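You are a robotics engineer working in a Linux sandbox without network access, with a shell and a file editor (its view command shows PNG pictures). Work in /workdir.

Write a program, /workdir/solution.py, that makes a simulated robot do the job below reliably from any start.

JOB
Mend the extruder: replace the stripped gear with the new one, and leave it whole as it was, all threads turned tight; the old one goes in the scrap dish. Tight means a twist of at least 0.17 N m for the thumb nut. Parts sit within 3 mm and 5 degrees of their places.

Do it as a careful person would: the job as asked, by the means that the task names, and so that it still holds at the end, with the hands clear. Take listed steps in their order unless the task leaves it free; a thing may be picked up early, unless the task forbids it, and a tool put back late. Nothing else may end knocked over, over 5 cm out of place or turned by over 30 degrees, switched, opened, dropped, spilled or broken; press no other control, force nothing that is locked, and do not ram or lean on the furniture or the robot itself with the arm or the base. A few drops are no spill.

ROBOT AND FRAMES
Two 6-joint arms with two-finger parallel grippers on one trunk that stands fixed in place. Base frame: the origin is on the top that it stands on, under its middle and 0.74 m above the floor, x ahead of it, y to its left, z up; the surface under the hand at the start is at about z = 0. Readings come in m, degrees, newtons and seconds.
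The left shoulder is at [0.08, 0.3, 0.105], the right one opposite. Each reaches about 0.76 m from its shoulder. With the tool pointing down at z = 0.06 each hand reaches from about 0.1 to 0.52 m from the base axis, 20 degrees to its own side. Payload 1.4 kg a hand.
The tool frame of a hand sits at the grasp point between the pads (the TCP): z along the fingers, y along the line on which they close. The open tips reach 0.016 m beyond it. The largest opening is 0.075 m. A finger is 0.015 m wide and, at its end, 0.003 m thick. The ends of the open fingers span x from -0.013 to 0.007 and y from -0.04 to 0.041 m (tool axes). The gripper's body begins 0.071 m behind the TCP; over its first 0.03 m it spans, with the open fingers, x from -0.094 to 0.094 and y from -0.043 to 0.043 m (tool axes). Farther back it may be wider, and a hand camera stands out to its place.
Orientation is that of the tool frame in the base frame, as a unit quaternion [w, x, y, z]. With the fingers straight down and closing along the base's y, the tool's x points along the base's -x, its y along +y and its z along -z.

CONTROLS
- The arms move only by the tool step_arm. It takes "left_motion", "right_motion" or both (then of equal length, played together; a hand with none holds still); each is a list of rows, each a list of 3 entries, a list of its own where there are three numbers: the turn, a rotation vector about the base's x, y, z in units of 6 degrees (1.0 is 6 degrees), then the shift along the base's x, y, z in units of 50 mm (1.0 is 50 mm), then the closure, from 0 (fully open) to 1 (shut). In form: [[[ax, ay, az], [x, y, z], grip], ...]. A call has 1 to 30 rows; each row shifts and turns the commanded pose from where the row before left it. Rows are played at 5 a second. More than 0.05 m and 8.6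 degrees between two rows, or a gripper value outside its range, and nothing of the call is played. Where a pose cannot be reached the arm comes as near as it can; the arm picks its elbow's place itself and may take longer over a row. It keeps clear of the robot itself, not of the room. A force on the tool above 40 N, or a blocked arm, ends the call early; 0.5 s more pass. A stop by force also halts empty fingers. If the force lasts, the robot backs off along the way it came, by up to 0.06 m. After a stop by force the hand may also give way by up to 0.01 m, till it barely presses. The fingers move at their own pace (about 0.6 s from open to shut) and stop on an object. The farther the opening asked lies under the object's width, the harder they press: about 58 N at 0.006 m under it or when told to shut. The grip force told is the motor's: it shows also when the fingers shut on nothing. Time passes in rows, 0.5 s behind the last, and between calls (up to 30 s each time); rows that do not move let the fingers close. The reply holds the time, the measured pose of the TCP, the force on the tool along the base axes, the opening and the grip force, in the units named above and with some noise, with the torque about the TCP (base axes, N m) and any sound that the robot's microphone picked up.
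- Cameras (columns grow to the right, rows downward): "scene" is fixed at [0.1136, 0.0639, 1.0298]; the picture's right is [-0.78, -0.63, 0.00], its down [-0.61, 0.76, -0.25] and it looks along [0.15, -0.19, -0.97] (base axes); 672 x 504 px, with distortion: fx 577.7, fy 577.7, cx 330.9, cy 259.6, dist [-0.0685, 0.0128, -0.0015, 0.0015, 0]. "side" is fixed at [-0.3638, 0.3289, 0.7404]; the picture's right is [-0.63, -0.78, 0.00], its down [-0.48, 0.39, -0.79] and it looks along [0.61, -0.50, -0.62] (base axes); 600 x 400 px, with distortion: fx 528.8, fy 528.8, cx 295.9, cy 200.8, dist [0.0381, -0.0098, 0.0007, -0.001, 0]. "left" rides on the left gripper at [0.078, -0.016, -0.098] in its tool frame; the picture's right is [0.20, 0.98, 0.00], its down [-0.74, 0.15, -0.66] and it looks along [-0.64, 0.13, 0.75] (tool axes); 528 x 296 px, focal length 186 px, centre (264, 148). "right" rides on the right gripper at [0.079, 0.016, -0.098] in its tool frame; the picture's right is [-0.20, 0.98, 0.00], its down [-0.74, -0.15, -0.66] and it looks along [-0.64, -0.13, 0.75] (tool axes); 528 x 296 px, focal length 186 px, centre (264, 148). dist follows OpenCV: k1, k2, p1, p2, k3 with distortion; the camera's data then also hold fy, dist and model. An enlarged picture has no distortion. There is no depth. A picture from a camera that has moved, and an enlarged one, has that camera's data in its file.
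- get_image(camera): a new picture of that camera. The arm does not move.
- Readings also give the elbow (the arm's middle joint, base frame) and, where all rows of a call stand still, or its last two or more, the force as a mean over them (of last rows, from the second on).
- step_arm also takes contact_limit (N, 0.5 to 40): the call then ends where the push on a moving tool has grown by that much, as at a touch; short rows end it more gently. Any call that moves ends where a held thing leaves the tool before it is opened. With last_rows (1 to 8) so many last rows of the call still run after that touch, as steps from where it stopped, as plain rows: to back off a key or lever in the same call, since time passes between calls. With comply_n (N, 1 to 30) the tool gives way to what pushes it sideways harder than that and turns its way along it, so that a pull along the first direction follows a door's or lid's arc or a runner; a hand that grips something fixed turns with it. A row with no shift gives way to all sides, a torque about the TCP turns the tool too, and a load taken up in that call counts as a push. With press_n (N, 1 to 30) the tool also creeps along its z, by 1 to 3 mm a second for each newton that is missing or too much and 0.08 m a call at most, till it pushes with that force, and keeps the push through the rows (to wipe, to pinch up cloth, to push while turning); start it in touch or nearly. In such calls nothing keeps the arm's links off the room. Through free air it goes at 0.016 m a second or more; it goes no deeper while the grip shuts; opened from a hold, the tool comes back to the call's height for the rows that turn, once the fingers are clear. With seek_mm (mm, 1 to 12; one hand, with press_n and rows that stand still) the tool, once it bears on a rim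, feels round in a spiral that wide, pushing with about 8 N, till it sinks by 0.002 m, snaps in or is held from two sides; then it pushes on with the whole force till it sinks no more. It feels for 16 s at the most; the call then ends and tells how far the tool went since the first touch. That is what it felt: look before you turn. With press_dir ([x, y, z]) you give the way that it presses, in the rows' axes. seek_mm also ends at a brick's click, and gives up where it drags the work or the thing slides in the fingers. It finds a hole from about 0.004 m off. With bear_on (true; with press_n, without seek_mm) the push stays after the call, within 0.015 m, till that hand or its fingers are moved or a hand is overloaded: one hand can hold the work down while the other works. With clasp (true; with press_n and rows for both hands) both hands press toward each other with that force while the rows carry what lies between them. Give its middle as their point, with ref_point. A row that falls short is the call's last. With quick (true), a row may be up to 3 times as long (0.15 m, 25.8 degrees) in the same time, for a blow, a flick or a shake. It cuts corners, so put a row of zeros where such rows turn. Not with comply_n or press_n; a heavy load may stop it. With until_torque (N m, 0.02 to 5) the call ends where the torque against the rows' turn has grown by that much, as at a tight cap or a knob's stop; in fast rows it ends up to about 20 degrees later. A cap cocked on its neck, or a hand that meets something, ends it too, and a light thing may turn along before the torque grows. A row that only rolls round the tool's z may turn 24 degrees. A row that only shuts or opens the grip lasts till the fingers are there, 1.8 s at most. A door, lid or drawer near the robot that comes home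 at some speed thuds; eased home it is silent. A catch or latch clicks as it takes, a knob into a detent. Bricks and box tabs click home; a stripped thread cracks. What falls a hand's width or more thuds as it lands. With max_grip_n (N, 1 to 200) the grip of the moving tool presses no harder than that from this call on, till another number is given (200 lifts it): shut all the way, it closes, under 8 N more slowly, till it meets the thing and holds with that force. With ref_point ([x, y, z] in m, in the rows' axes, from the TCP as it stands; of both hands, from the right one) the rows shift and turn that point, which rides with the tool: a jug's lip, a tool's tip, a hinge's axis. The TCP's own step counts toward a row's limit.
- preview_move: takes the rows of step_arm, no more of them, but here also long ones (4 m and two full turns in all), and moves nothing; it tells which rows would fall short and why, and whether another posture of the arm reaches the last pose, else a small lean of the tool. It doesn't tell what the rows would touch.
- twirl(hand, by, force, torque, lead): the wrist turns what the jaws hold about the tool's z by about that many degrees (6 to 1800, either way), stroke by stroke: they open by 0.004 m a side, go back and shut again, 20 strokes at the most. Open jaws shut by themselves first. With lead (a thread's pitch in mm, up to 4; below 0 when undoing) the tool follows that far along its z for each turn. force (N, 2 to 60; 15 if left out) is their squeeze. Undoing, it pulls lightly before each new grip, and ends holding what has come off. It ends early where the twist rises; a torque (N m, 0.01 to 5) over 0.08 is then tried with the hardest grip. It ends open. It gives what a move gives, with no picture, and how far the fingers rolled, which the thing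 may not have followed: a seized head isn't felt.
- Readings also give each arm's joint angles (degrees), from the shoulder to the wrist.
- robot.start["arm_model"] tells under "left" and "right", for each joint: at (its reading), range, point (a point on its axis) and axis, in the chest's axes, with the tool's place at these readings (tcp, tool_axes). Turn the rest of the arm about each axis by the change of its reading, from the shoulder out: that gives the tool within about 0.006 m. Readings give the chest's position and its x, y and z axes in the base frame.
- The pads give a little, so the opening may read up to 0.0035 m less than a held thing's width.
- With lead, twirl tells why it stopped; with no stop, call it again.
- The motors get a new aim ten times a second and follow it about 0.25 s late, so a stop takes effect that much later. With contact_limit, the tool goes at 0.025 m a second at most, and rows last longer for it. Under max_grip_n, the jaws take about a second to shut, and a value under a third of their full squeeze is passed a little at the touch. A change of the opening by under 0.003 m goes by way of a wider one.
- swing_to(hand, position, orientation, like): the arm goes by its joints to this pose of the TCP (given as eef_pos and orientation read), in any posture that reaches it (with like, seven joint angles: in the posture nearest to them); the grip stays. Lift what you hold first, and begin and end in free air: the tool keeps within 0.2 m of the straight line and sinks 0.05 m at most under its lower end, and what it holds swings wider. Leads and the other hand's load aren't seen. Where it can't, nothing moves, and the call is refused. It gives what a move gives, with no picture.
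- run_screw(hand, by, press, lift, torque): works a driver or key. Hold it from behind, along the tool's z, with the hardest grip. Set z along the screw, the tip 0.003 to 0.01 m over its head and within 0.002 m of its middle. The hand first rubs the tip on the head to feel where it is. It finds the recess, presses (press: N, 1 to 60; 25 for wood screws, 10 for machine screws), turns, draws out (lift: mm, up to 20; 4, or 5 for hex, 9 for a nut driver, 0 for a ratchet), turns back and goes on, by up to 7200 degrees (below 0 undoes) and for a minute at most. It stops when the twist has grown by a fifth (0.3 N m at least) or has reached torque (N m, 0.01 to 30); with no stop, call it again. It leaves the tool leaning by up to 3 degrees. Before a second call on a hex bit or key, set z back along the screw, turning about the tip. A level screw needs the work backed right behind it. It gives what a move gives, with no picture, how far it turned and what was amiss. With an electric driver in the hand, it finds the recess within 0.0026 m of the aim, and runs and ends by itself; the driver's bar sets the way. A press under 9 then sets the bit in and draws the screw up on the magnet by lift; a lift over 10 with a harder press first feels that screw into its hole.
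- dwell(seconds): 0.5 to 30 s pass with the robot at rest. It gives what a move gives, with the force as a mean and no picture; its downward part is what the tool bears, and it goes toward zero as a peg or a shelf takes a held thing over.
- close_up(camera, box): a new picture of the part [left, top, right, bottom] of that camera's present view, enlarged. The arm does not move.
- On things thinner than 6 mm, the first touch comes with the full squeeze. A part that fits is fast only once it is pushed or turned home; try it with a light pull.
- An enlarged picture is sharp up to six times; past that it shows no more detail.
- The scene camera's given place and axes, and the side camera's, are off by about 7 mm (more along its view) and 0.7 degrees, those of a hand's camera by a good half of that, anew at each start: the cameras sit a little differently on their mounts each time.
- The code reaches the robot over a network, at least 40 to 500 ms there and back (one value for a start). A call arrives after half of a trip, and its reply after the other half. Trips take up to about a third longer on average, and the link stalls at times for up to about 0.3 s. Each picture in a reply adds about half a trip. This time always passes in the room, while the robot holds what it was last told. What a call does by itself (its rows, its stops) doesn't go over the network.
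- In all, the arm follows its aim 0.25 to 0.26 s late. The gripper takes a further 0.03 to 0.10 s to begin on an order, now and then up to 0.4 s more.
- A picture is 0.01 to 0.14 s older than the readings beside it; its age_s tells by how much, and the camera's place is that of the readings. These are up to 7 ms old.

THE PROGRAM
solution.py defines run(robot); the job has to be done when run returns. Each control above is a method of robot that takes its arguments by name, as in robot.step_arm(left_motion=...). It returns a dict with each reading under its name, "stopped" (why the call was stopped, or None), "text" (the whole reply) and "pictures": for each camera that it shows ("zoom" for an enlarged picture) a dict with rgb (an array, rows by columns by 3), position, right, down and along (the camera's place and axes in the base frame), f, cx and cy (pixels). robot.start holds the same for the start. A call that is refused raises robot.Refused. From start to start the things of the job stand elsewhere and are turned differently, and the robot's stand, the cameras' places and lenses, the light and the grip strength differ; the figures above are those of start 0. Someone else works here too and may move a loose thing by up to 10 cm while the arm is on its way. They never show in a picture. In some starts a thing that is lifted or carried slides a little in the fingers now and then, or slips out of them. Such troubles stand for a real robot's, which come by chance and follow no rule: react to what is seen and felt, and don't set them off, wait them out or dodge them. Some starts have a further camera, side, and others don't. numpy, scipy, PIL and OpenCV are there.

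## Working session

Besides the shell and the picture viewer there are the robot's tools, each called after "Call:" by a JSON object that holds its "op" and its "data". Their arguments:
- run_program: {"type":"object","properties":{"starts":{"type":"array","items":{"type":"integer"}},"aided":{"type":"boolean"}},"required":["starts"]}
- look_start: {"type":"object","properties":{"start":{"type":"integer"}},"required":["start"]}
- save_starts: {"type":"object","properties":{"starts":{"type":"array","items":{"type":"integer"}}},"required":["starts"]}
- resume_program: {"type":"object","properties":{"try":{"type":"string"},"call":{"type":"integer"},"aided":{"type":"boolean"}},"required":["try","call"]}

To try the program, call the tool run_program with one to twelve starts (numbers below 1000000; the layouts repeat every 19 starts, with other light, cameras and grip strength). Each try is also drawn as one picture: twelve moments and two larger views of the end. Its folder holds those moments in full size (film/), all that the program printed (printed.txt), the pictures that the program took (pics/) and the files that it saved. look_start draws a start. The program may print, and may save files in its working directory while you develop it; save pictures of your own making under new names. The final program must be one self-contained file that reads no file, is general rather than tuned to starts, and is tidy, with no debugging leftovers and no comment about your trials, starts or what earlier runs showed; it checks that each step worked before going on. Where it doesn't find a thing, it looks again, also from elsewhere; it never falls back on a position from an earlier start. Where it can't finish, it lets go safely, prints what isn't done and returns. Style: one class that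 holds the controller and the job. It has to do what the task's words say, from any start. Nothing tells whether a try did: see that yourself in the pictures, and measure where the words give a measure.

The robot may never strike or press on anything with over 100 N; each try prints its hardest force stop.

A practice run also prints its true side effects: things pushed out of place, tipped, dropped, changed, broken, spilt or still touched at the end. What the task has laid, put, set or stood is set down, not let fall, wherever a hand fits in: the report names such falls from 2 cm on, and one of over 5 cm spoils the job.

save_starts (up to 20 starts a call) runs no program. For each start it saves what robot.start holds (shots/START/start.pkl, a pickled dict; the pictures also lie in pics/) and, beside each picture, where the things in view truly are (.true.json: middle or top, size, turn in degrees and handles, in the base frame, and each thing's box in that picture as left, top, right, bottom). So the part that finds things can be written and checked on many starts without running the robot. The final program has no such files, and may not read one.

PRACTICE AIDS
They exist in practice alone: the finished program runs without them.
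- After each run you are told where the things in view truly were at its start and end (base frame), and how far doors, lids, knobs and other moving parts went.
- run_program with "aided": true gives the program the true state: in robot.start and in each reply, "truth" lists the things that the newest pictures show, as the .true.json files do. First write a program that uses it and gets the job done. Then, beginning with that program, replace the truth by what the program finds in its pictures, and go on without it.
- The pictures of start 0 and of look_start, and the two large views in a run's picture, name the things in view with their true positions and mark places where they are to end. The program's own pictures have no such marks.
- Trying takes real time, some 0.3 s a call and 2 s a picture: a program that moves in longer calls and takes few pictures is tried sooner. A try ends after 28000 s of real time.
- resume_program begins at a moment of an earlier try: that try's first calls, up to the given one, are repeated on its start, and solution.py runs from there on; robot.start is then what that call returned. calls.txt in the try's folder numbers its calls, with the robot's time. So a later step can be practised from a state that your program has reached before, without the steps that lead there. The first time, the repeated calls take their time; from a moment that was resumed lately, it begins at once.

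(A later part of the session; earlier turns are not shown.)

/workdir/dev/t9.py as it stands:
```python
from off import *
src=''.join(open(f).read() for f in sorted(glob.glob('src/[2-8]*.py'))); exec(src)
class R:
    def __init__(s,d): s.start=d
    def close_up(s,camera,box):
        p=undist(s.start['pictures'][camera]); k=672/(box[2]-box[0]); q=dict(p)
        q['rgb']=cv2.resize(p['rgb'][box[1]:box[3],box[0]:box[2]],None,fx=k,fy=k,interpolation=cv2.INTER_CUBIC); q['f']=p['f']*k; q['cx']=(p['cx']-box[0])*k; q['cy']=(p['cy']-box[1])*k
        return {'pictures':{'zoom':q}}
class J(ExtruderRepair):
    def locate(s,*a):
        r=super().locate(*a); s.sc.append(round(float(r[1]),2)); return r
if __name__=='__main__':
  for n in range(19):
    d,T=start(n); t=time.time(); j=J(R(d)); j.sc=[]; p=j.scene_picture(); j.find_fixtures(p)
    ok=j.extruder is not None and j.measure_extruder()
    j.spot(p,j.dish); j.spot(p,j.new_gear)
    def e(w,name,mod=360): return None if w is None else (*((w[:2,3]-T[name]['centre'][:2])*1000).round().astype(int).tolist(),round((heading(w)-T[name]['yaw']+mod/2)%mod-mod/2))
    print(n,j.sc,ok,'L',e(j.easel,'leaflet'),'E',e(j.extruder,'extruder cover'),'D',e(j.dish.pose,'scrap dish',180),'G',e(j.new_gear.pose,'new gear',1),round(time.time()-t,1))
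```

```bash
cd /workdir/dev && cat src/60_handle.py
```

```text
    # Taking hold and letting go

    def calibrate(self, arm):
        """Learn where a hand's camera sits, and the arm's errors from three views of the extruder."""
        self.go_to_rest(self.other(arm))
        obstacles, side = self.obstacles(arm), np.sign(arm.points[0, 1])
        arm.opening = FULL_OPENING
        for outward, roll in ((15, 0), (30, 0), (0, 0), (30, 40), (15, -40), (-20, 0), (45, 0), (-40, 0), (15, 70)):
            view = self.leaning(arm, self.near_foot(arm, side * outward, 0.16, side * roll))
            if view is not None and self.clearance(arm, view, obstacles) > 0.02:
                self.go_round(arm, view)
                if self.find_fingertips(arm):
                    break
        else:
            raise Trouble(f"the {arm.name} camera does not make out its fingertips")
        ahead, views = self.bearing(arm, self.extruder[:3, 3]), 0
        for roll in (0, 45, -45, 20, -20, 70, -70):
            for back in np.arange(0, 0.2, 0.03):
                position = apply(self.extruder, (0, 0, 0.165)) - about_z(ahead + roll) @ [back, 0, 0]
                view = self.leaning(arm, pointing_down(position, ahead + roll), 16)
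                if view is not None and self.clearance(arm, view, obstacles) > 0.028:
                    self.go_round(arm, view)
                    with suppress(Unseen):
                        self.sight_extruder(arm)
                        views, arm.calibrated = views + 1, True
                    break
            if views == 3:
                break
        if arm is self.worker and not views:
            raise Trouble(f"the {arm.name} camera makes out the extruder from nowhere")
        arm.calibrated = True

    def reach_round(self, arm, part, tool):
        """Bring the open fingers round a part, guided by the camera."""
        def look():
            if not part.mounted:
                self.sight_lying(arm, part)
            else:
                self.sight_extruder(arm)
            return self.where(part) @ on_part

        on_part = inverse(self.where(part)) @ tool
        arm.opening = girth(part) + 0.016
        self.travel(arm, self.above(arm, tool))
        self.settle(arm, self.raised(arm, look(), 0.02), 0.0015)
        for _ in range(2):
            self.settle(arm, look(), 0.001, 0.015 if part.kind is COVER else 0.03)

    def take_hold(self, arm, part):
        """Shut the fingers on a part that is between them."""
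        in_hand = inverse(self.tool(arm)) @ self.where(part)
        in_hand[1, 3] = 0
        self.set_opening(arm, 0, rest=2)
        if not -0.004 < self.width(arm) - girth(part) < 0.002:
            self.set_opening(arm, girth(part) + 0.016)
            part.pose = None
            raise Trouble(f"the fingers did not shut on the {part.name}")
        arm.holds, part.in_hand, part.pose, part.mounted = part, in_hand, None, False

    def let_go(self, arm):
        """Open the fingers round the part that they hold, without pressing on it."""
        part = arm.holds
        self.relax(arm)
        arm.holds = None
        self.set_opening(arm, girth(part) + 0.014)

    def pick_up(self, arm, part, tool):
        self.failed_grips.append(tool)
        self.reach_round(arm, part, tool)
        self.take_hold(arm, part)
        self.failed_grips.pop()
        self.rise(arm, 0.02)
        self.sight_held(arm)

    def set_down(self, arm, tool):
        """Stand the held part on the table or in the dish, as upright as the hand can, and let go of it."""
        part = arm.holds
        where = tool @ righted(part.in_hand)
        self.travel(arm, self.above(arm, tool))
        with suppress(Unseen):
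            self.sight_held(arm)
            tool = where @ inverse(righted(part.in_hand))
            tool[2, 3] += max(where[2, 3] - apply(tool @ part.in_hand, points_of(part.solids))[:, 2].min(), 0)
            for height, within in ((0.02, 0.004), (0.006, 0.002)):
                self.settle(arm, shift(z=height) @ tool, within)
        if not self.lower(arm, self.tool(arm)[2, 3] - tool[2, 3] + 0.015):
            raise Trouble(f"the {part.name} meets nothing to stand on")
        stands = self.tool(arm) @ part.in_hand
        self.note_lying(part, heading(stands), (*stands[:2, 3], where[2, 3]))
        self.let_go(arm)
        part.fell |= bool(part.kind.rests) and abs(excess_lean(part.in_hand)) > 5
        self.rise(arm, 0.03)
        if part.fell:
            part.pose = None
            self.find(part)
        else:
            self.sight_lying(arm, part)

    def park(self, arm, taker):
        self.look_round()
        self.set_down(arm, self.parking_pose(arm, arm.holds, righted(arm.holds.in_hand), taker))

    def stand_up(self, arm, part, tool, taker):
        """Look at a fallen part from over a pose, and turn it toward upright as far as one regrip does."""
        arm.opening = FULL_OPENING
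        self.travel(arm, self.above(arm, tool, least=0.035))
        self.spot(self.hand_picture(arm), part)
        if part.pose is not None:
            self.sight_fallen(arm, part)
            if part.fell:
                arm, tool = self.righting_grip(part)
                if arm.calibrated:
                    self.pick_up(arm, part, tool)
                    self.park(arm, taker)
                else:
                    self.calibrate(arm)

    def fetch(self, part, takers):
        """Get a part into one of some hands, gripped so that this hand can bring it to where it
        has to go. A part that lies awkwardly is first moved to a better place. Returns that hand's arm."""
        for _ in range(9):
            if part.pose is None:
                self.find(part)
            else:
                self.look_round()
            if part.fell:
                middle = apply(part.pose, points_of(part.solids)).mean(0)
                self.note_lying(part, part.heading, (*middle[:2], self.floor_at(middle)))
            useful = [(arm, [grip]) for arm in takers for grip in self.useful_grips(arm, part)]
            if not useful:
                raise Trouble(f"no hand gets to the place for the {part.name}")
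            arm, tool, final = self.choose_grip(part, useful)
            if not arm.calibrated:
                self.calibrate(arm)
            elif part.fell:
                self.stand_up(arm, part, tool, useful[0][0])
            else:
                self.pick_up(arm, part, tool)
                if final:
                    return arm
                self.park(arm, useful[0][0])
        raise Trouble(f"the {part.name} cannot be gripped well")

    # Pins and threads

    def draw_off(self, arm, part):
        """Draw the held part up off its pin. Returns False, and stays down, if it holds fast."""
        top = self.tool(arm)[2, 3] + part.kind.pin - part.raised + 0.004
        with suppress(Blocked):
            while -self.push(arm) < (12 if part.kind is NUT else 22) and self.aim(arm)[2, 3] < top + 0.015:
                self.move(arm, shift(z=0.003) @ self.aim(arm), touching=True)
                if self.tool(arm)[2, 3] > top:
                    arm.aim, part.raised = arm.angles, 0.0
                    return True
        self.lower(arm, 0.015, force=-4)
        return False

    def stroke(self, arm, nut, yaw, opening, height=0.0, **options):
        """Set the fingers to an opening, and then turn the hand about a nut to a heading."""
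        arm.opening = opening
        return self.move(arm, self.round_nut(nut, yaw, nut.raised + height), grip_first=True, **options)

    def turn_nut(self, arm, nut, start, end, **options):
        """Turn a nut by one stroke between two headings. Returns whether a torque limit ended it."""
        rise = PITCH * (end - start) / 360
        stopped = self.stroke(arm, nut, end, NUT.width - 0.005, rise - 0.001 * (end < start), roll=0.28, rest=0,
                              touching=True, **options)
        if abs(self.width(arm) - NUT.width) > 0.003:
            raise Trouble(f"the fingers do not hold the {nut.name}")
        nut.raised = np.clip(nut.raised + rise * (not stopped), 0, THREAD)
        return stopped

    def wind_back(self, arm, nut, yaw, look=False):
        """Open the fingers, and turn back round a nut for the next stroke."""
        self.stroke(arm, nut, yaw, NUT.width + 0.012, roll=0.3, rest=1)
        if look and not self.sight_mounted(arm, nut):
            raise Trouble(f"the {nut.name} does not sit straight on its stud")

    def unscrew(self, arm, nut):
        """Break a nut loose with the hardest grip, undo it, and draw it off its stud."""
        low, high = self.swing(arm, nut)
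        self.reach_round(arm, nut, self.round_nut(nut, high - 30, nut.raised))
        self.set_opening(arm, 0, rest=2)
        self.stroke(arm, nut, high, 0, roll=0.07, touching=True)
        for count in range(int(12 * 360 / (high - low))):
            self.wind_back(arm, nut, low, look=count % 4 == 0)
            free = nut.raised > THREAD - 0.0004 or count * (high - low) > 7 * 360
            self.turn_nut(arm, nut, low, high)
            if free:
                self.take_hold(arm, nut)
                if self.draw_off(arm, nut):
                    return
                arm.holds, nut.mounted = None, True
        raise Trouble(f"the {nut.name} does not come off")

    def screw_down(self, arm, nut):
        """Run a nut down its thread and turn it tight, beginning with the fingers round it."""
        low, high = self.swing(arm, nut)
        for count in range(int(12 * 360 / (high - low))):
            self.wind_back(arm, nut, high, look=count % 4 == 0)
            if self.turn_nut(arm, nut, high, low, until_torque=0.2) or self.twist(arm) > 0.2:
                self.wind_back(arm, nut, high, look=True)
                if self.tighten(arm, nut, high, low):
                    return
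        raise Trouble(f"the {nut.name} does not get tight")

    def tighten(self, arm, nut, high, low):
        """Turn a nut in small steps, reading the twist. Returns whether it has got tight."""
        self.settle(arm, self.round_nut(nut, high, nut.raised), 0.001)
        self.set_opening(arm, 0, rest=2)
        yaw, twists = high, [0.0]
        while yaw > max(low, high - (100 if max(twists) > 0.18 else 45)):
            yaw -= 10 if twists[-1] < 0.2 else 5
            self.move(arm, pointing_down(self.aim(arm)[:3, 3], yaw, nut.lean), touching=True)
            first = self.twist(arm)
            self.set_opening(arm, 0)
            twists.append((first + self.twist(arm)) / 2)
            if twists[-1] > 0.25 and nut.raised > SEATED:
                self.relax(arm)
                raise Trouble(f"the {nut.name} jams before it is down")
            slipping = len(twists) > 5 and min(twists[-5:]) > TIGHT_ENOUGH
            if twists[-1] > TIGHT or slipping:
                print(f"The {nut.name} is tight, at {twists[-1]:.2f} N m on the wrist.")
                return True
        return False

    def line_up(self, arm, part, where):
        """Bring the held part to a pose over its pin, checking with the camera."""
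        square = 0.007 if part.kind is COVER else 0.03
        for _ in range(3):
            self.sight_held(arm)
            self.sight_extruder(arm)
            tool = where @ inverse(part.in_hand)
            if self.miss(arm, tool, 0.0006, 1.2 * square) is None:
                return
            self.settle(arm, tool, 0.0005, square)

    def find_pin(self, arm, part, tip):
        """Steer the held part down onto the tip of its pin, against the drift that the joints' friction
        gives it. Where it bears on the tip, it slides there lightly, and at last feels round for it."""
        for _ in range(12):
            x, y, sunk = tip - (self.tool(arm) @ part.in_hand)[:3, 3]
            if sunk > 0.002:
                return
            self.move(arm, shift(0.6 * x, 0.6 * y, -0.0015 * (self.push(arm) < 3)) @ self.aim(arm), touching=True)
        self.play(arm, [], rest=2, press_n=8, seek_mm=4, press_dir=[0, 0, -1])
        arm.aim = arm.angles

    def sidestep(self, part):
        """The shift that keeps a part clear of the shaft."""
        return shift(*self.extruder[:3, 0] * SIDESTEP * (part.kind is GEAR))

    def held_height(self, arm, part):
        """How far over its seat the held part is."""
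        self.relax(arm)
        self.sight_held(arm)
        self.sight_extruder(arm)
        return (inverse(self.extruder @ part.seat) @ self.tool(arm) @ part.in_hand)[2, 3]

    def lead_on(self, arm, part, tool):
        """Lead the held part onto its pin, and down as far as it slides."""
        kind = part.kind
        seated = self.extruder @ part.seat
        if not kind.rolls:
            seated = seated @ turned(heading(tool @ part.in_hand) - heading(seated))
        over = shift(z=kind.pin + 0.004) @ seated
        beside = self.sidestep(part) @ shift(z=0.003) @ over
        self.travel(arm, self.above(arm, beside @ inverse(part.in_hand), least=0.005))
        self.sight_held(arm)
        self.sight_extruder(arm)
        self.settle(arm, beside @ inverse(part.in_hand), 0.001)
        for x, y in ((0, 0), (0, 0), (1, 0), (-1, 0), (0, 1), (0, -1)):
            offset = shift(0.0011 * x, 0.0011 * y)
            self.line_up(arm, part, over @ offset)
            self.find_pin(arm, part, apply(seated @ offset, (0, 0, kind.pin)))
            self.lower(arm, kind.pin + 0.01, force=9 if kind is KNOB else 6)
            height = self.held_height(arm, part)
            for wiggle in (4, -8, 8, -4):
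                if not kind.home < height < kind.pin - 0.002:
                    break
                self.lower(arm, height + 0.008, force=10)
                self.move(arm, self.aim(arm) @ turned(wiggle / (8 if kind is COVER else 1)), touching=True)
                self.lower(arm, height + 0.004, force=12)
                height = self.held_height(arm, part)
            if height < kind.home:
                part.raised = float(np.clip(height, 0, THREAD))
                return
            part.raised = min(height, kind.pin)
            if not self.draw_off(arm, part):
                break
        raise Trouble(f"the {part.name} does not go onto its pin")
```

```bash
cd /workdir/dev && cat src/70_job.py src/90_run.py
```

```text
    # The job

    def survey(self):
        """Draw the arms back, and find the extruder, the dish and the new gear."""
        self.draw_clear()
        for outward in (None, 30, 45):
            for arm in self.arms if outward else ():
                self.go_round(arm, self.near_foot(arm, outward * np.sign(arm.points[0, 1]), 0.16))
            self.overview = self.scene_picture()
            self.find_extruder(self.overview)
            self.find_easel(self.overview)
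            if self.extruder is not None and self.easel is not None:
                break
        if self.extruder is None:
            raise Trouble("the extruder is nowhere to be seen")
        self.worker = min(self.arms, key=lambda arm: np.linalg.norm(self.extruder[:2, 3] - arm.points[0, :2]))
        for thing in (self.dish, self.new_gear):
            if not self.spot(self.overview, thing):
                self.find(thing)
        self.calibrate(self.worker)
        self.bare = colours(self.overview)["table"]
        self.look_round()
        for grip in self.useful_grips(self.worker, self.cover):
            self.kept_free = self.parking_pose(self.worker, self.cover, grip, self.worker) @ grip

    def pull_off(self, part):
        """Get a mounted part off its pin and into the working hand."""
        arm = self.worker
        self.choose_lean(part)
        if part.kind is NUT:
            self.unscrew(arm, part)
        else:
            tool = self.seat_pose(part, self.grips_on(part, part.lean))
            if tool is None:
                raise Trouble(f"the hand does not get at the {part.name}")
            self.reach_round(arm, part, shift(z=part.raised) @ tool)
            self.take_hold(arm, part)
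            if not self.draw_off(arm, part):
                part.mounted = True
                self.let_go(arm)
                raise Trouble(f"the {part.name} holds fast")
            if part.kind is GEAR:
                self.move(arm, self.sidestep(part) @ self.tool(arm))
        self.sight_held(arm)

    def take_off(self, part):
        """Take a part off the extruder, and set it aside."""
        if part.mounted:
            self.pull_off(part)
        for arm in self.arms:
            if arm.holds:
                self.park(arm, self.worker)
        if part.pose is None:
            self.find(part)

    def scrap(self, part):
        """Take a part off the extruder, and stand it in the dish."""
        if part.mounted:
            self.pull_off(part)
        arm = next((arm for arm in self.arms if arm.holds), None)
        self.look_round()
        if arm and self.dish_pose(arm, part, righted(part.in_hand)) is None:
            self.park(arm, self.other(arm) if self.useful_grips(self.other(arm), part) else arm)
            arm = None
        if arm is None and part.pose is None:
            self.find(part)
        if arm or not self.floor_at(part.pose[:3, 3]):
            arm = arm or self.fetch(part, self.arms)
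            self.set_down(arm, self.approach_dish(arm, part))
        if not self.floor_at(part.pose[:3, 3]):
            raise Trouble(f"the {part.name} is not in the dish")

    def approach_dish(self, arm, part):
        """Carry a part over the dish, and see that it is there. Returns the tool's pose for setting the part in."""
        for _ in range(3):
            before, tool = self.dish.pose, self.dish_pose(arm, part, righted(part.in_hand))
            if tool is None:
                break
            self.travel(arm, self.above(arm, tool, least=0.04))
            if not self.spot(self.hand_picture(arm), self.dish):
                self.dish.pose = None
                break
            if np.linalg.norm(difference(self.dish.pose, before)[:2]) < 0.01:
                return tool
        raise Trouble("the dish is not where it was")

    def put_on(self, part):
        """Put a part on its seat; a nut is turned tight."""
        arm = self.worker
        if part.mounted:
            self.pull_off(part)
        for each in self.arms:
            if each.holds and (each is not arm or part.fell or abs(tilt(part.in_hand) - part.lean) > 6
                               or self.seat_pose(part, [part.in_hand]) is None):
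                self.park(each, arm)
        if not arm.holds:
            self.fetch(part, [arm])
        if part.kind is NUT:
            tool = self.round_nut(part, self.swing(arm, part)[1], 0)
        else:
            tool = self.seat_pose(part, [part.in_hand])
        if tool is None:
            raise Trouble(f"the {part.name} is not gripped well")
        self.lead_on(arm, part, tool)
        if part.kind is KNOB:
            self.lower(arm, 0.012, force=13)
        part.mounted = True
        self.let_go(arm)
        if part.kind is NUT:
            self.screw_down(arm, part)
            self.relax(arm)
            self.set_opening(arm, NUT.width + 0.014)
        self.rise(arm, 0.02)
        if not self.sight_mounted(arm, part) or part.raised > SEATED:
            raise Trouble(f"the {part.name} is not down on its seat")
        part.raised = 0.0

    def finish(self):
        """Draw the hands clear, and see that the old gear is still in the dish."""
        self.draw_clear()
        self.scrap(self.old_gear)
        self.draw_clear()

    def back_off(self, part):
        """After a trouble, get the hands clear, and see whether a lost part has stayed on its pin."""
        for arm in self.arms:
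            if arm.resting or self.extruder is None:
                continue
            self.relax(arm)
            if not arm.holds:
                self.set_opening(arm, max(arm.opening, self.width(arm) + 0.012 * (arm.opening < self.width(arm))))
            self.move(arm, self.above(arm, self.tool(arm), least=0.01), pace=0.01)
            lost = part and not (part.mounted or arm.holds or part.pose is not None)
            if lost and arm is self.worker and np.linalg.norm(
                    (inverse(self.extruder @ part.seat) @ self.tool(arm))[:2, 3]) < 0.03:
                part.mounted, part.raised = True, part.kind.home / 2
                part.mounted = self.sight_mounted(arm, part)
                part.fell &= not part.mounted

    def attempt(self, step, *parts):
        """Do a step of the job, and take it up again where it goes wrong."""
        failure = None
        for _ in range(8):
            try:
                if failure:
                    self.back_off(parts[0] if parts else None)
                return step(*parts)
            except (Trouble, self.robot.Refused) as trouble:
                print(f"Trouble: {trouble}.")
                failure = trouble
        raise Trouble(failure)

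    def give_up(self):
        """Set down whatever is held, at a free place or else straight below, and draw the hands clear."""
        troubles = Trouble, self.robot.Refused
        with suppress(*troubles):
            self.back_off(None)
        for arm in self.arms:
            with suppress(*troubles):
                if arm.holds:
                    self.park(arm, self.worker)
            with suppress(*troubles):
                if arm.holds and self.lower(arm, 0.2):
                    self.let_go(arm)
                    self.rise(arm, 0.03)
        for arm in self.arms:
            with suppress(*troubles):
                self.go_to_rest(arm)

    def run(self):
        steps = [("find the things", self.survey)]
        steps += [(f"take off the {part.name}", self.take_off, part) for part in (self.knob, *self.nuts, self.cover)]
        steps += [("put the stripped gear in the scrap dish", self.scrap, self.old_gear)]
        steps += [(f"put on the {part.name}", self.put_on, part)
                  for part in (self.new_gear, self.cover, *self.nuts, self.knob)]
        steps += [("draw the hands clear", self.finish)]
        for number, (name, *step) in enumerate(steps):
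            try:
                self.attempt(*step)
            except Trouble:
                self.give_up()
                print("Not done: " + "; ".join(step[0] for step in steps[number:]) + ".")
                return
            print(f"Done: {name}.")


def run(robot):
    ExtruderRepair(robot).run()
```

```bash
cd /workdir/dev && cat mont.py && python3 mont.py ../runs/034_start531/log.pkl "[26,27,106,108,148,149,175,176,178]" 3; sed -n 1,30p ../runs/034_start531/log.txt | cut -c1-200; ls ../runs/034_start531
```

```text
import sys,pickle,cv2,numpy as np
def mont(ims,path,cols=3,w=660,labels=None):
    out=[]
    for i,im in enumerate(ims):
        h=int(w*296/528)
        k=min(w/im.shape[1],h/im.shape[0]); a=cv2.resize(im,None,fx=k,fy=k,interpolation=cv2.INTER_AREA if k<1 else cv2.INTER_LINEAR)
        c=np.zeros((h,w,3),np.uint8); c[:a.shape[0],:a.shape[1]]=a[:h,:w]
        if labels: cv2.putText(c,str(labels[i]),(4,16),0,0.55,(0,255,255),2)
        out.append(c)
    while len(out)%cols: out.append(out[0]*0)
    cv2.imwrite(path,np.vstack([np.hstack(out[i:i+cols]) for i in range(0,len(out),cols)]))
def load(p):
    L=[]; f=open(p,'rb')
    while 1:
        try: L.append(pickle.load(f))
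        except Exception: break
    for c in L:
        if 'jpg' in c: c['rgb']=cv2.imdecode(c['jpg'],1)
    return L
if __name__=='__main__':
    L=load(sys.argv[1])
    idx=eval(sys.argv[2]) if len(sys.argv)>2 else range(len(L))
    idx=[i for i in idx if i<len(L)]
    cols=int(sys.argv[3]) if len(sys.argv)>3 else 3
    def dr(c):
        im=cv2.resize(c['rgb'][:,:,::-1],None,fx=2,fy=2,interpolation=cv2.INTER_CUBIC)
        for u in c.get('edges',[]): cv2.circle(im,(int(u[0]*2+1),int(u[1]*2+1)),1,(255,0,255),-1)
        return im
    mont([dr(L[i]) for i in idx],'/tmp/m1.png',cols,min(900,1800//cols),[f"{i} {L[i]['tag']}" for i in idx])
CKPT 0
#0 0s go_round left [262.8 354.3 160. ]
      TRUE new gear [238. -49.  10.] {'yaw': 103.0, 'tilt': 0}
      TRUE extruder cover [185.  80.  87.] {'yaw': -90.0, 'tilt': 0}
      TRUE thumb nut [185. 136.  99.] {'yaw': -90.0, 'tilt': 0}
      TRUE thumb nut# [185.  24.  99.] {'yaw': -90.0, 'tilt': 0}
      TRUE feed knob [185.  89. 103.] {'yaw': -90.0, 'tilt': 0}
      TRUE stripped gear [185.  65.  69.] {'yaw': -90.0, 'tilt': 0}
      TRUE scrap [0 0 0] {'yaw': -90.0}
      TRUE scrap dish [ 195. -220.   13.] {'yaw': -90.0, 'tilt': 0}
      TRUE filament spool [ 565. -460.   33.] {'yaw': 144.0, 'tilt': 0}
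      TRUE leaflet [460.  37. 133.] {'yaw': -81.0, 'tilt': 0}
      TRUE stock carton [565. 600.  55.] {'yaw': -95.0, 'tilt': 0}
#1 2s    . l4 [265.8 353.8 159.9] y16 t0.5 F [1.29, 0.22, 1.07] Tz 0.02 w 0.075 0  
#1 2s go_round right [ 262.8 -354.5  160. ]
#2 5s    . r8 [ 262.8 -353.6  159.7] y-15 t0.2 F [1.55, 0.18, 0.65] Tz 0.0 w 0.075 0  
#3 5s   locate[0] 0.81 (array([190.4,  78.6]), -89)
#4 5s   fit[1] n24 sh1.00 e1052 [-2.6 -0.7 -8. ] [-0.   0.2 -1.7] 0.9s
#4 5s   locate[0] 0.53 (array([524.5, 468.5]), -177)
#4 5s   locate[0] 0.96 (array([461.9,  31.7]), -82)
#4 5s   fit[2] n1 sh1.00 e733 [-2.6 -5.5 -3. ] [ 2.   0.6 -0. ] 0.3s
#4 5s   locate[0] 0.85 (array([ 197.2, -219.4]), 89)
#4 5s   locate[0] 0.94 (array([239.8, -48.5]), 142)
#4 5s calibrate left
#4 5s  go_round left [262.8 354.3 160. ]
#5 8s     . l1 [262.7 353.8 159.7] y15 t0.3 F [0.71, 0.2, 0.48] Tz 0.01 w 0.075 0  
#6 8s  tips[3] left False [0. 0. 0.]
#6 8s  go_round left [241.9 404.9 160. ]
#7 10s     . l3 [240.  406.5 160. ] y30 t0.3 F [-1.18, -0.65, -1.46] Tz 0.02 w 0.075 0  
#8 10s  tips[4] left True [ 7.9 -5.3 -2.6]
calls.txt
ck_0.pkl
ck_109.pkl
ck_15.pkl
ck_187.pkl
ck_222.pkl
ck_291.pkl
ck_353.pkl
ck_417.pkl
ck_47.pkl
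film
film.png
log.pkl
log.txt
pics
printed.txt
solution.py
```

View /tmp/m1.png

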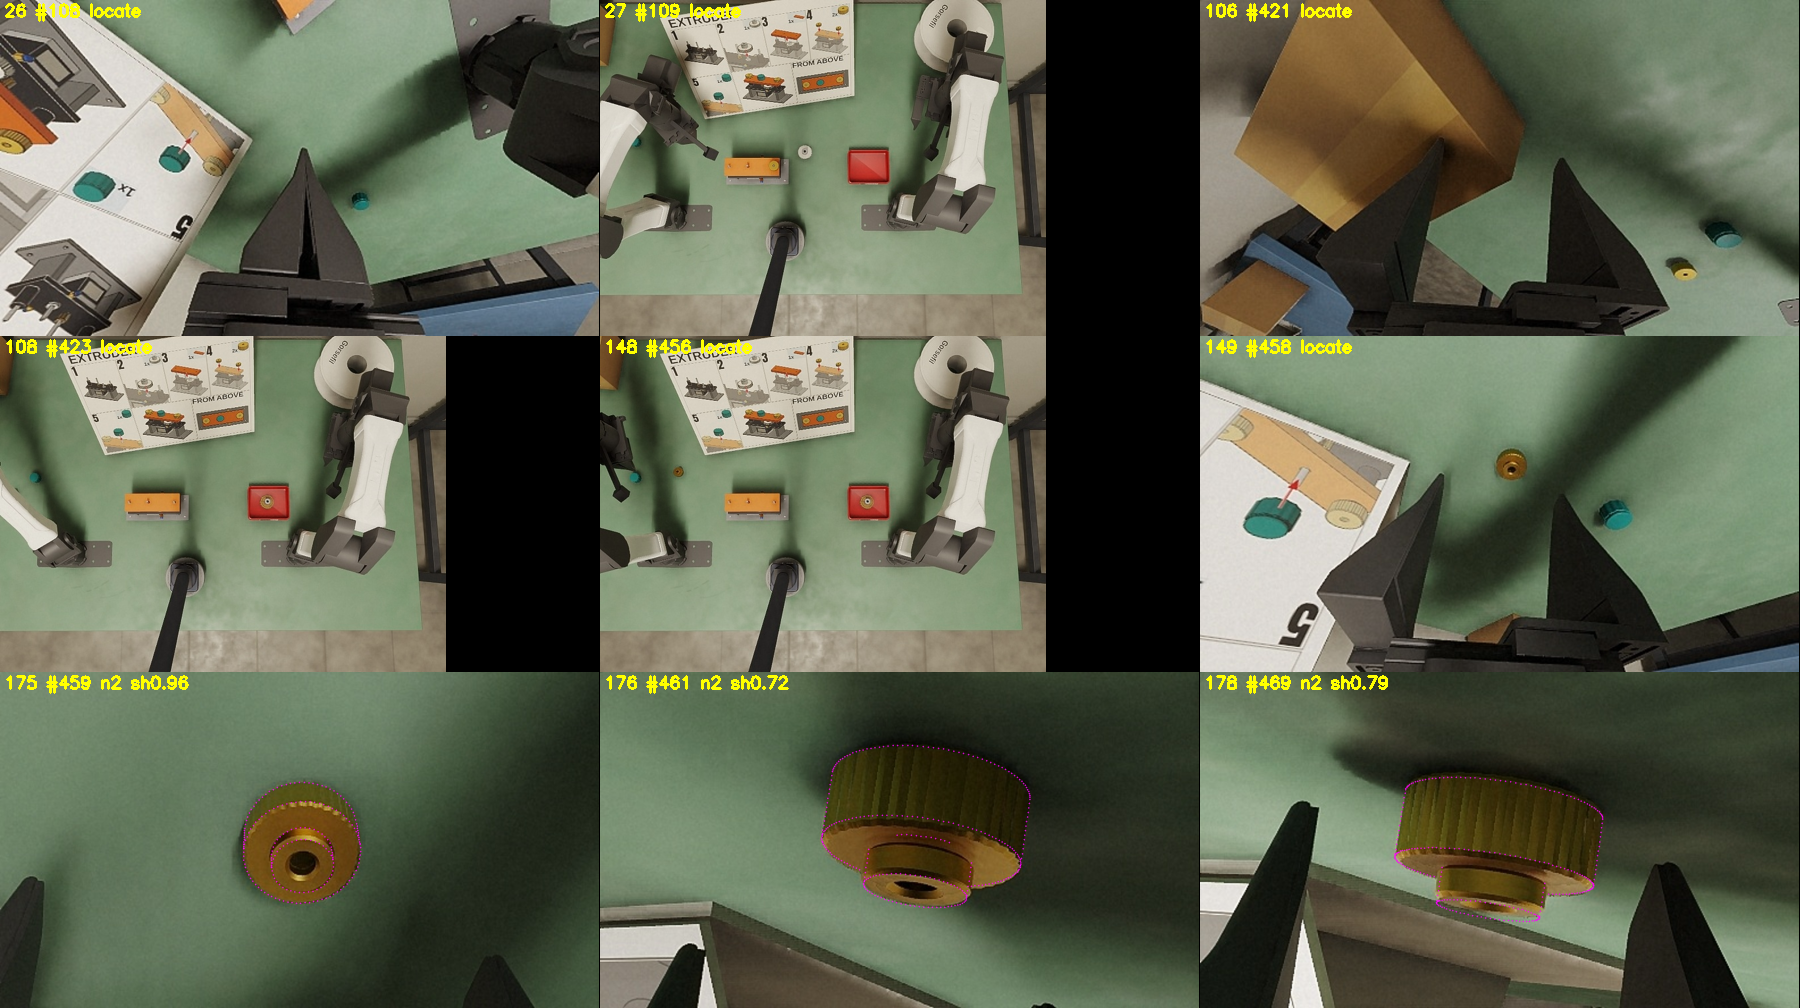

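```bash
cd /workdir/dev && sed -n '1010,1400p' ../runs/034_start531/log.txt | grep -v " fit\[" | sed "s/{'stops so far.*//" | cut -c1-130 | grep -v "go_round\|locate" | head -150; grep -c "did not shut" ../runs/0{2[5-9],3}*/log.txt | grep -v ":0"
```

```text
#493 859s put_on first thumb nut
#493 859s  fetch first thumb nut 
#493 859s   find first thumb nut
#494 859s   stand_up left first thumb nut [290.2 293.7  21. ] left
#495 863s       . l8 [289.5 291.7  88.3] y23 t1.2 F [1.33, 0.34, 0.46] Tz 0.02 w 0.0746 0  
#496 863s    sight_fallen left first thumb nut
#497 863s    pick_up left first thumb nut [286.7 288.2  17.8]
#497 863s     reach_round left first thumb nut [286.7 288.2  17.8]
#498 880s         . l9 [285.  288.6  37.1] y41 t42.9 F [0.2, 0.57, 0.39] Tz -0.03 w 0.0406 0  
#500 882s        . l1 [286.9 284.   37.7] y42 t43.2 F [0.82, 0.09, 0.09] Tz -0.03 w 0.0406 0  
#501 883s        . l1 [286.2 283.8  38.3] y42 t43.3 F [1.36, -0.02, 0.46] Tz 0.01 w 0.0406 0  
#502 885s        . l1 [285.3 283.8  38.6] y42 t43.3 F [1.22, -0.28, 0.19] Tz -0.01 w 0.0406 0  
#503 886s        . l1 [283.2 283.6  37.1] y42 t43.2 F [-0.15, 1.1, -0.06] Tz -0.07 w 0.0406 0  
#505 888s        . l2 [280.3 286.5  18.9] y43 t43.0 F [-0.4, -0.41, 0.75] Tz 0.0 w 0.0406 0  
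#506 889s        . l1 [281.3 285.3  16.3] y43 t42.8 F [-1.15, 0.84, 0.21] Tz -0.02 w 0.0406 0  
#507 890s        . l1 [282.9 284.6  17.2] y43 t42.8 F [-1.02, 0.73, -0.64] Tz 0.0 w 0.0406 0  
#509 892s        . l1 [284.3 283.8  18.1] y43 t43.0 F [-1.42, 0.96, -0.17] Tz 0.04 w 0.0406 0  
#510 894s        . l1 [285.  283.3  19. ] y43 t43.0 F [0.13, 0.12, -0.75] Tz 0.01 w 0.0406 0  
#511 895s        . l1 [284.5 283.4  19. ] y42 t43.0 F [1.16, -0.76, -0.09] Tz 0.0 w 0.0406 0  
#512 896s        . l1 [284.1 283.5  19. ] y42 t43.0 F [1.09, -0.95, -0.2] Tz 0.0 w 0.0406 0  
#513 897s        . l1 [282.  285.1  17.9] y43 t43.0 F [1.28, -0.97, 0.1] Tz -0.02 w 0.0406 0  
#514 898s        . l1 [282.1 284.8  18. ] y43 t43.0 F [-0.8, 0.95, -0.42] Tz -0.02 w 0.0406 0  
#515 899s        . l1 [282.6 285.   18. ] y43 t43.0 F [-1.34, 0.85, -0.57] Tz -0.01 w 0.0406 0  
#515 899s     take_hold left first thumb nut
      TRUE thumb nut# [300. 295.   7.] {'yaw': 57.0, 'tilt': 180}
#516 901s        . l0 [283.6 283.9  18.7] y42 t43.0 F [-0.96, 0.96, -0.51] Tz 0.03 w 0.0 34  
#517 902s        . l0 [283.6 284.   18.7] y43 t43.0 F [-0.03, 0.43, -0.22] Tz 0.0 w 0.0411 0  
>>> Trouble: the fingers did not shut on the first thumb nut.
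#517 902s back_off first thumb nut
#518 903s    . l1 [284.7 283.   19.6] y42 t43.0 F [-0.98, 1.32, -0.64] Tz 0.0 w 0.0411 0  
#519 904s    . l0 [284.7 282.9  19.6] y42 t43.0 F [-1.23, 1.02, -0.32] Tz 0.02 w 0.0411 0  
#520 907s    . l9 [286.3 281.8  88.4] y42 t43.1 F [0.48, 0.59, -1.11] Tz 0.0 w 0.0411 0  
#520 907s put_on first thumb nut
#520 907s  fetch first thumb nut 
#520 907s   find first thumb nut
#521 907s   stand_up left first thumb nut [300.6 293.8  21. ] left
#522 910s       . l8 [301.6 295.4  56.9] y33 t0.7 F [-1.61, -0.37, -0.65] Tz 0.04 w 0.075 0  
#523 910s    sight_fallen left first thumb nut
#524 910s    pick_up left first thumb nut [295.  301.3  17.8]
#524 910s     reach_round left first thumb nut [295.  301.3  17.8]
#525 929s         . l14 [292.1 300.7  37.7] y-34 t41.8 F [-0.21, -0.87, 0.92] Tz 0.01 w 0.041 0  
#527 931s        . l1 [292.1 304.7  36.9] y-34 t42.6 F [0.87, -0.08, 0.3] Tz 0.01 w 0.041 0  
#529 933s        . l2 [291.2 304.7  19.2] y-34 t43.1 F [0.04, 0.11, 0.77] Tz 0.0 w 0.041 0  
#530 933s     take_hold left first thumb nut
      TRUE thumb nut# [307. 290.   7.] {'yaw': 37.0, 'tilt': 180}
#531 935s        . l0 [291.  305.1  18.5] y-35 t43.1 F [0.97, 0.6, 0.42] Tz 0.04 w 0.0 31  
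#532 936s        . l0 [290.9 305.1  18.1] y-34 t43.2 F [-0.27, -0.33, 0.24] Tz 0.06 w 0.0415 0  
>>> Trouble: the fingers did not shut on the first thumb nut.
#532 936s back_off first thumb nut
#533 937s    . l1 [290.6 305.6  17.1] y-34 t43.1 F [-0.33, -0.68, 0.79] Tz 0.04 w 0.0415 0  
#534 938s    . l0 [290.3 305.2  16.8] y-34 t43.2 F [0.68, 0.01, 0.84] Tz 0.0 w 0.0534 0  
#535 940s    . l2 [292.  306.2  25.9] y-34 t43.7 F [0.06, -0.53, -1.43] Tz 0.04 w 0.0534 0  
#535 940s put_on first thumb nut
#535 940s  fetch first thumb nut 
#535 940s   find first thumb nut
#536 940s   stand_up left first thumb nut [270.8 311.7  21. ] left
#537 945s       . l12 [272.2 309.8  56.1] y5 t1.3 F [-1.26, -0.01, -0.52] Tz -0.01 w 0.075 0  
#538 945s    sight_fallen left first thumb nut
#539 945s    pick_up left first thumb nut [300.7 289.2  17.8]
#539 945s     reach_round left first thumb nut [300.7 289.2  17.8]
#540 961s         . l9 [297.2 290.8  38.2] y24 t41.5 F [0.59, 0.25, 0.65] Tz -0.04 w 0.041 0  
#542 963s        . l1 [298.8 287.4  38. ] y24 t42.7 F [1.0, 0.2, 0.81] Tz 0.0 w 0.041 0  
#544 965s        . l3 [299.5 288.3  18.8] y25 t43.3 F [-0.34, -0.54, 1.14] Tz 0.02 w 0.041 0  
#545 966s        . l1 [299.2 286.4  18.5] y25 t43.2 F [-0.04, 0.38, 0.88] Tz -0.04 w 0.041 0  
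#547 968s        . l1 [298.4 285.1  18.2] y24 t43.2 F [1.24, 0.25, 0.27] Tz -0.03 w 0.041 0  
#548 969s        . l1 [297.7 285.8  18.3] y24 t43.3 F [1.21, -0.86, 0.16] Tz 0.0 w 0.041 0  
#548 969s     take_hold left first thumb nut
      TRUE thumb nut# [326. 296.   7.] {'yaw': -30.0, 'tilt': 180}
#549 970s        . l0 [296.3 286.3  17.8] y25 t43.4 F [1.24, -0.47, 0.47] Tz -0.04 w 0.0 30  
#550 972s        . l0 [296.2 286.8  16.8] y25 t43.2 F [-0.34, 0.15, -0.46] Tz -0.03 w 0.0415 0  
>>> Trouble: the fingers did not shut on the first thumb nut.
#550 972s back_off first thumb nut
#551 973s    . l1 [295.7 288.7  17.2] y25 t43.4 F [1.09, -0.77, 0.19] Tz -0.01 w 0.0415 0  
#552 974s    . l0 [295.2 287.5  16. ] y25 t43.2 F [0.59, 0.03, 0.78] Tz -0.02 w 0.0534 0  
#553 975s    . l2 [296.5 286.8  25.3] y25 t43.6 F [0.13, 0.74, -1.34] Tz -0.03 w 0.0534 0  
#553 975s put_on first thumb nut
#553 975s  fetch first thumb nut 
#553 975s   find first thumb nut
#554 975s   stand_up left first thumb nut [292.6 279.2  21. ] left
#555 980s       . l10 [291.7 281.9  55.2] y44 t0.9 F [-1.74, -0.47, -0.56] Tz 0.0 w 0.075 0  
#556 980s    sight_fallen left first thumb nut
#557 980s    pick_up left first thumb nut [320.2 296.9  17.8]
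#557 980s     reach_round left first thumb nut [320.2 296.9  17.8]
#558 996s         . l11 [317.5 295.2  38.5] y5 t41.9 F [0.09, -0.17, 1.18] Tz 0.01 w 0.041 0  
#560 998s        . l1 [317.6 296.5  37.2] y5 t42.3 F [1.21, 0.29, 0.34] Tz -0.01 w 0.041 0  
#562 1000s        . l2 [316.3 296.4  19.1] y5 t43.4 F [0.03, 0.44, 1.07] Tz -0.06 w 0.041 0  
#563 1000s     take_hold left first thumb nut
#564 1002s        . l0 [316.4 296.7  19.1] y5 t43.4 F [-0.76, 0.02, 0.79] Tz -0.01 w 0.0 31  
#565 1003s        . l0 [316.2 296.7  19.2] y5 t43.5 F [0.5, -0.04, 0.48] Tz -0.02 w 0.041 0  
>>> Trouble: the fingers did not shut on the first thumb nut.
#565 1003s back_off 
#566 1004s    . l1 [316.2 297.2  19.2] y5 t43.5 F [-0.45, 0.05, 0.7] Tz -0.04 w 0.041 0  
#567 1005s    . l0 [316.3 297.2  19.2] y5 t43.5 F [-0.88, 0.1, 0.43] Tz -0.02 w 0.041 0  
#568 1007s    . l2 [320.7 297.6  30.7] y5 t44.4 F [-0.39, -0.1, -1.31] Tz -0.03 w 0.041 0  
#569 1010s    . l13 [262.7 355.6 158.2] y15 t0.8 F [-1.51, -0.4, -1.16] Tz 0.01 w 0.041 0  
>>> Not done: put on the first thumb nut; put on the second thumb nut; put on the feed knob; draw the hands clear.
../runs/034_start531/log.txt:6
```

```bash
cd /workdir/dev && cat sl.py; python3 sl.py 02 03 2>&1 | tail -70
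```

```text
import glob,re,sys
for f in sorted(sum((glob.glob(f'/workdir/runs/{p}*/log.txt') for p in sys.argv[1:]),[])):
    L=open(f).read().split('\n')
    for i,l in enumerate(L):
        m=re.search(r'Trouble: the (.*) slipped',l)
        if m:
            key=m[1].split()[-1] if 'gear' not in m[1] else m[1]
            ctx=[re.sub(r'^#\d+ \d+s\s+','',x).split()[0] for x in L[max(0,i-30):i] if re.match(r'#\d+ \d+s\s+(go_round|draw_off|take_hold|line_up|lead_on|set_down|lower|park|pick_up) left|.*right',x) and ' . ' not in x][-3:]
            pos=[re.search(r'\[.*?\]',x)[0] for x in L[i-4:i] if re.search(r' \. [lr]\d',x)][-1:]
            tr=[x.split('TRUE')[1] for x in L[i-3:i+25] if 'TRUE' in x and key in x][-1:]
            print(f.split('/')[-2],m[1],ctx,pos,re.sub(r"\s+"," ",str(tr)).replace("'yaw': ","").replace("'tilt': ","t"))
020_start124 cover ['park', 'set_down', 'go_round'] ['[236.8 203.1  40.3]'] [" extruder cover [232. 198. 5.] {0.0, t0}"]
025_start304 cover ['park', 'set_down', 'go_round'] ['[299.5 244.1  38.5]'] [" extruder cover [283. 238. 5.] {31.0, t0}"]
025_start315 new gear ['take_hold', 'lead_on', 'go_round'] ['[155.9 -76.4 137.6]'] [" new gear [137. -75. 10.] {-120.0, t0}"]
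025_start315 cover ['pick_up', 'go_round', 'take_hold'] ['[281.  200.7  33.3]'] [" extruder cover [278. 199. 22.] {2.0, t0}"]
025_start315 cover ['take_hold', 'lead_on', 'go_round'] ['[277.5 103.8 142.7]'] [" extruder cover [286. 154. 5.] {-20.0, t0}"]
025_start319 first thumb nut ['take_hold', 'lead_on', 'go_round'] ['[238.  129.2 141.4]'] [" thumb nut [312. 140. 7.] {78.0, t0}"]
025_start321 cover ['take_hold', 'lead_on', 'go_round'] ['[330.7 344.7 134.5]'] [" extruder cover [336. 372. 6.] {-151.0, t0}"]
028_start315 new gear ['take_hold', 'lead_on', 'go_round'] ['[160.5 -73.5 139.5]'] [" new gear [134. -89. 10.] {-120.0, t0}"]
028_start315 cover ['pick_up', 'go_round', 'take_hold'] ['[268.8 199.8  34.1]'] [" extruder cover [279. 199. 22.] {1.0, t1}"]
028_start315 cover ['take_hold', 'lead_on', 'go_round'] ['[275.4 191.6 133.9]'] [" extruder cover [289. 193. 21.] {2.0, t0}"]
030_start325 first thumb nut ['park', 'set_down', 'go_round'] ['[207.2 171.2 115.4]'] []
030_start337 second thumb nut ['pick_up', 'go_round', 'take_hold'] ['[301.4 237.3  36.9]'] [" thumb nut# [293. 252. 7.] {-80.0, t0}"]
030_start346 first thumb nut ['take_hold', 'lead_on', 'go_round'] ['[258.8 131.2 131.4]'] [" thumb nut [299. 206. 7.] {-48.0, t0}"]
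031_start400 second thumb nut ['park', 'set_down', 'go_round'] ['[356.8 122.7  43.1]'] [" thumb nut# [354. 127. 7.] {-133.0, t0}"]
031_start404 second thumb nut ['take_hold', 'lead_on', 'go_round'] ['[352.4 352.2 163.7]'] [" thumb nut# [407. 422. 7.] {-155.0, t180}"]
031_start404 second thumb nut ['park', 'set_down', 'go_round'] ['[118.8 483.8  41.2]'] [" thumb nut# [102. 551. 7.] {31.0, t180}"]
031_start405 first thumb nut ['park', 'set_down', 'go_round'] ['[286.5 213.  170. ]'] [" thumb nut [318. 261. 7.] {-109.0, t180}"]
031_start405 second thumb nut ['take_hold', 'lead_on', 'go_round'] ['[387.6 391.  192.7]'] [" thumb nut# [426. 449. 13.] {-70.0, t90}"]
032_start408 stripped gear ['go_round', 'take_hold', 'go_round'] ['[187.2  17.5 106.4]'] [" stripped gear [147. 55. 10.] {-109.0, t0}"]
032_start408 cover ['take_hold', 'lead_on', 'go_round'] ['[287.9 242.5 136.3]'] [" extruder cover [310. 245. 23.] {16.0, t0}"]
032_start414 first thumb nut ['take_hold', 'lead_on', 'go_round'] ['[249.9 445.4 160.2]'] [" thumb nut [251. 494. 7.] {-30.0, t0}"]
032_start415 feed knob ['take_hold', 'lead_on', 'go_round'] ['[190.3 127.9 142.5]'] [" feed knob [265. 177. 9.] {-82.0, t0}"]
032_start416 second thumb nut ['park', 'set_down', 'go_round'] ['[357.1  80.4  43.6]'] [" thumb nut# [351. 80. 7.] {-157.0, t0}"]
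034_start516 feed knob ['park', 'set_down', 'go_round'] ['[257.4 201.9  57.4]'] [" feed knob [312. 212. 9.] {-76.0, t0}"]
034_start516 feed knob ['park', 'set_down', 'go_round'] ['[255.4 244.1  47.5]'] [" feed knob [205. 236. 13.] {-68.0, t90}"]
034_start516 feed knob ['park', 'set_down', 'go_round'] ['[277.8 339.8  37.6]'] [" feed knob [264. 340. 9.] {-109.0, t0}"]
034_start517 second thumb nut ['take_hold', 'lead_on', 'go_round'] ['[342.9 303.9  89.4]'] [" thumb nut# [276. 367. 7.] {-47.0, t180}"]
034_start517 second thumb nut ['park', 'set_down', 'go_round'] ['[345.6 396.   55.2]'] [" thumb nut# [224. 429. 7.] {-37.0, t180}"]
034_start531 first thumb nut ['park', 'set_down', 'go_round'] ['[245.6 215.4 123.4]'] [" thumb nut [ 615. -762. -733.] {168.0, t180}"]
034_start531 first thumb nut ['take_hold', 'lead_on', 'go_round'] ['[234.9 179.1 127.8]'] [" thumb nut# [284. 300. 7.] {79.0, t180}"]
```

```bash
cd /workdir/dev && cat full.py | head -150; cat ck.py; grep -n "fit\[" ../runs/034_start531/log.txt | awk -F'[ ]+' '{print}' | sed -n '/fit\[176\]/,$p' | grep -E "e2[5-9][0-9]" | cut -c1-110
```

```text
def run(robot):
    try: Dev(robot).run()
    except Exception:
        log(traceback.format_exc()); builtins.print(traceback.format_exc()[-600:])
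from t9 import *
import __main__
def fromck(path):
    d=pickle.load(open(path,'rb')); j=ExtruderRepair(R(d.pop('start'))); d.pop('n'); j.__dict__.update(d)
    for p in j.parts: p.kind=PARTS[p.name][0]; p.solids=p.kind.solids; p.__dict__.setdefault("fell",False); p.__dict__.setdefault("lean",0)
    j.dish.solids=DISH_WALLS
    return j
def mm(v): return (np.asarray(v)*1000).round(1)
934:#461 803s        fit[176] n2 sh0.72 e291 [-2.4 -7.2  0.7] [0.4 0.  0. ] 0.8s
937:#464 806s        fit[177] n2 sh0.77 e275 [ 0.1 -0.8  0.2] [0.2 0.1 0. ] 0.6s
942:#469 812s        fit[178] n2 sh0.79 e278 [-0.8 -0.2 -0.2] [ 0.2  0.  -0. ] 0.8s
991:#480 845s        fit[207] n2 sh0.92 e282 [-0.7  0.3  2.7] [ 0.5 -0.1 -0.1] 0.2s
994:#483 848s        fit[208] n2 sh0.93 e290 [-0.5  1.   0.1] [ 0.1 -0.2  0.1] 0.2s
998:#487 852s        fit[209] n2 sh0.94 e292 [ 0.2 -0.9  1.2] [-0.2 -0.2 -0.3] 0.2s
1048:#499 880s        fit[237] n2 sh0.81 e278 [-4.6  3.6 -0.1] [-0.1 -0.2  0.2] 0.7s
1053:#504 886s        fit[238] n2 sh0.81 e278 [-0.5  0.3 -0.2] [-0.3 -0.1  0.1] 0.7s
1057:#508 890s        fit[239] n2 sh0.78 e278 [-0.2 -0.2 -0.1] [-0.  -0.1 -0.5] 0.6s
1114:#528 931s        fit[268] n2 sh0.70 e278 [ 0.2 -0.8  0.1] [ 0.3  0.1 -0.4] 0.7s
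1116:#530 933s        fit[269] n2 sh0.82 e278 [-1.4 -0.9  0.3] [0.  0.2 0.1] 0.7s
1165:#541 961s        fit[298] n2 sh0.82 e278 [-3.1  2.2 -0.6] [-0.2 -0.2  0.1] 0.5s
1167:#543 963s        fit[299] n2 sh0.80 e278 [-0.6  0.7  0.3] [-0.1 -0.3 -0. ] 0.5s
1170:#546 966s        fit[300] n2 sh0.78 e278 [-1.5  0.  -0.4] [-0.3  0.  -0.1] 0.7s
1221:#559 996s        fit[329] n2 sh0.78 e284 [-3.  -2.   0.2] [ 0.1 -0.3 -0.4] 0.6s
1223:#561 998s        fit[330] n2 sh0.76 e278 [-0.8  0.8 -0.1] [ 0.1 -0.2  0.2] 0.5s
1225:#563 1000s        fit[331] n2 sh0.78 e278 [-1.7 -0.4 -0.3] [ 0.3  0.2 -0. ] 0.6s
```

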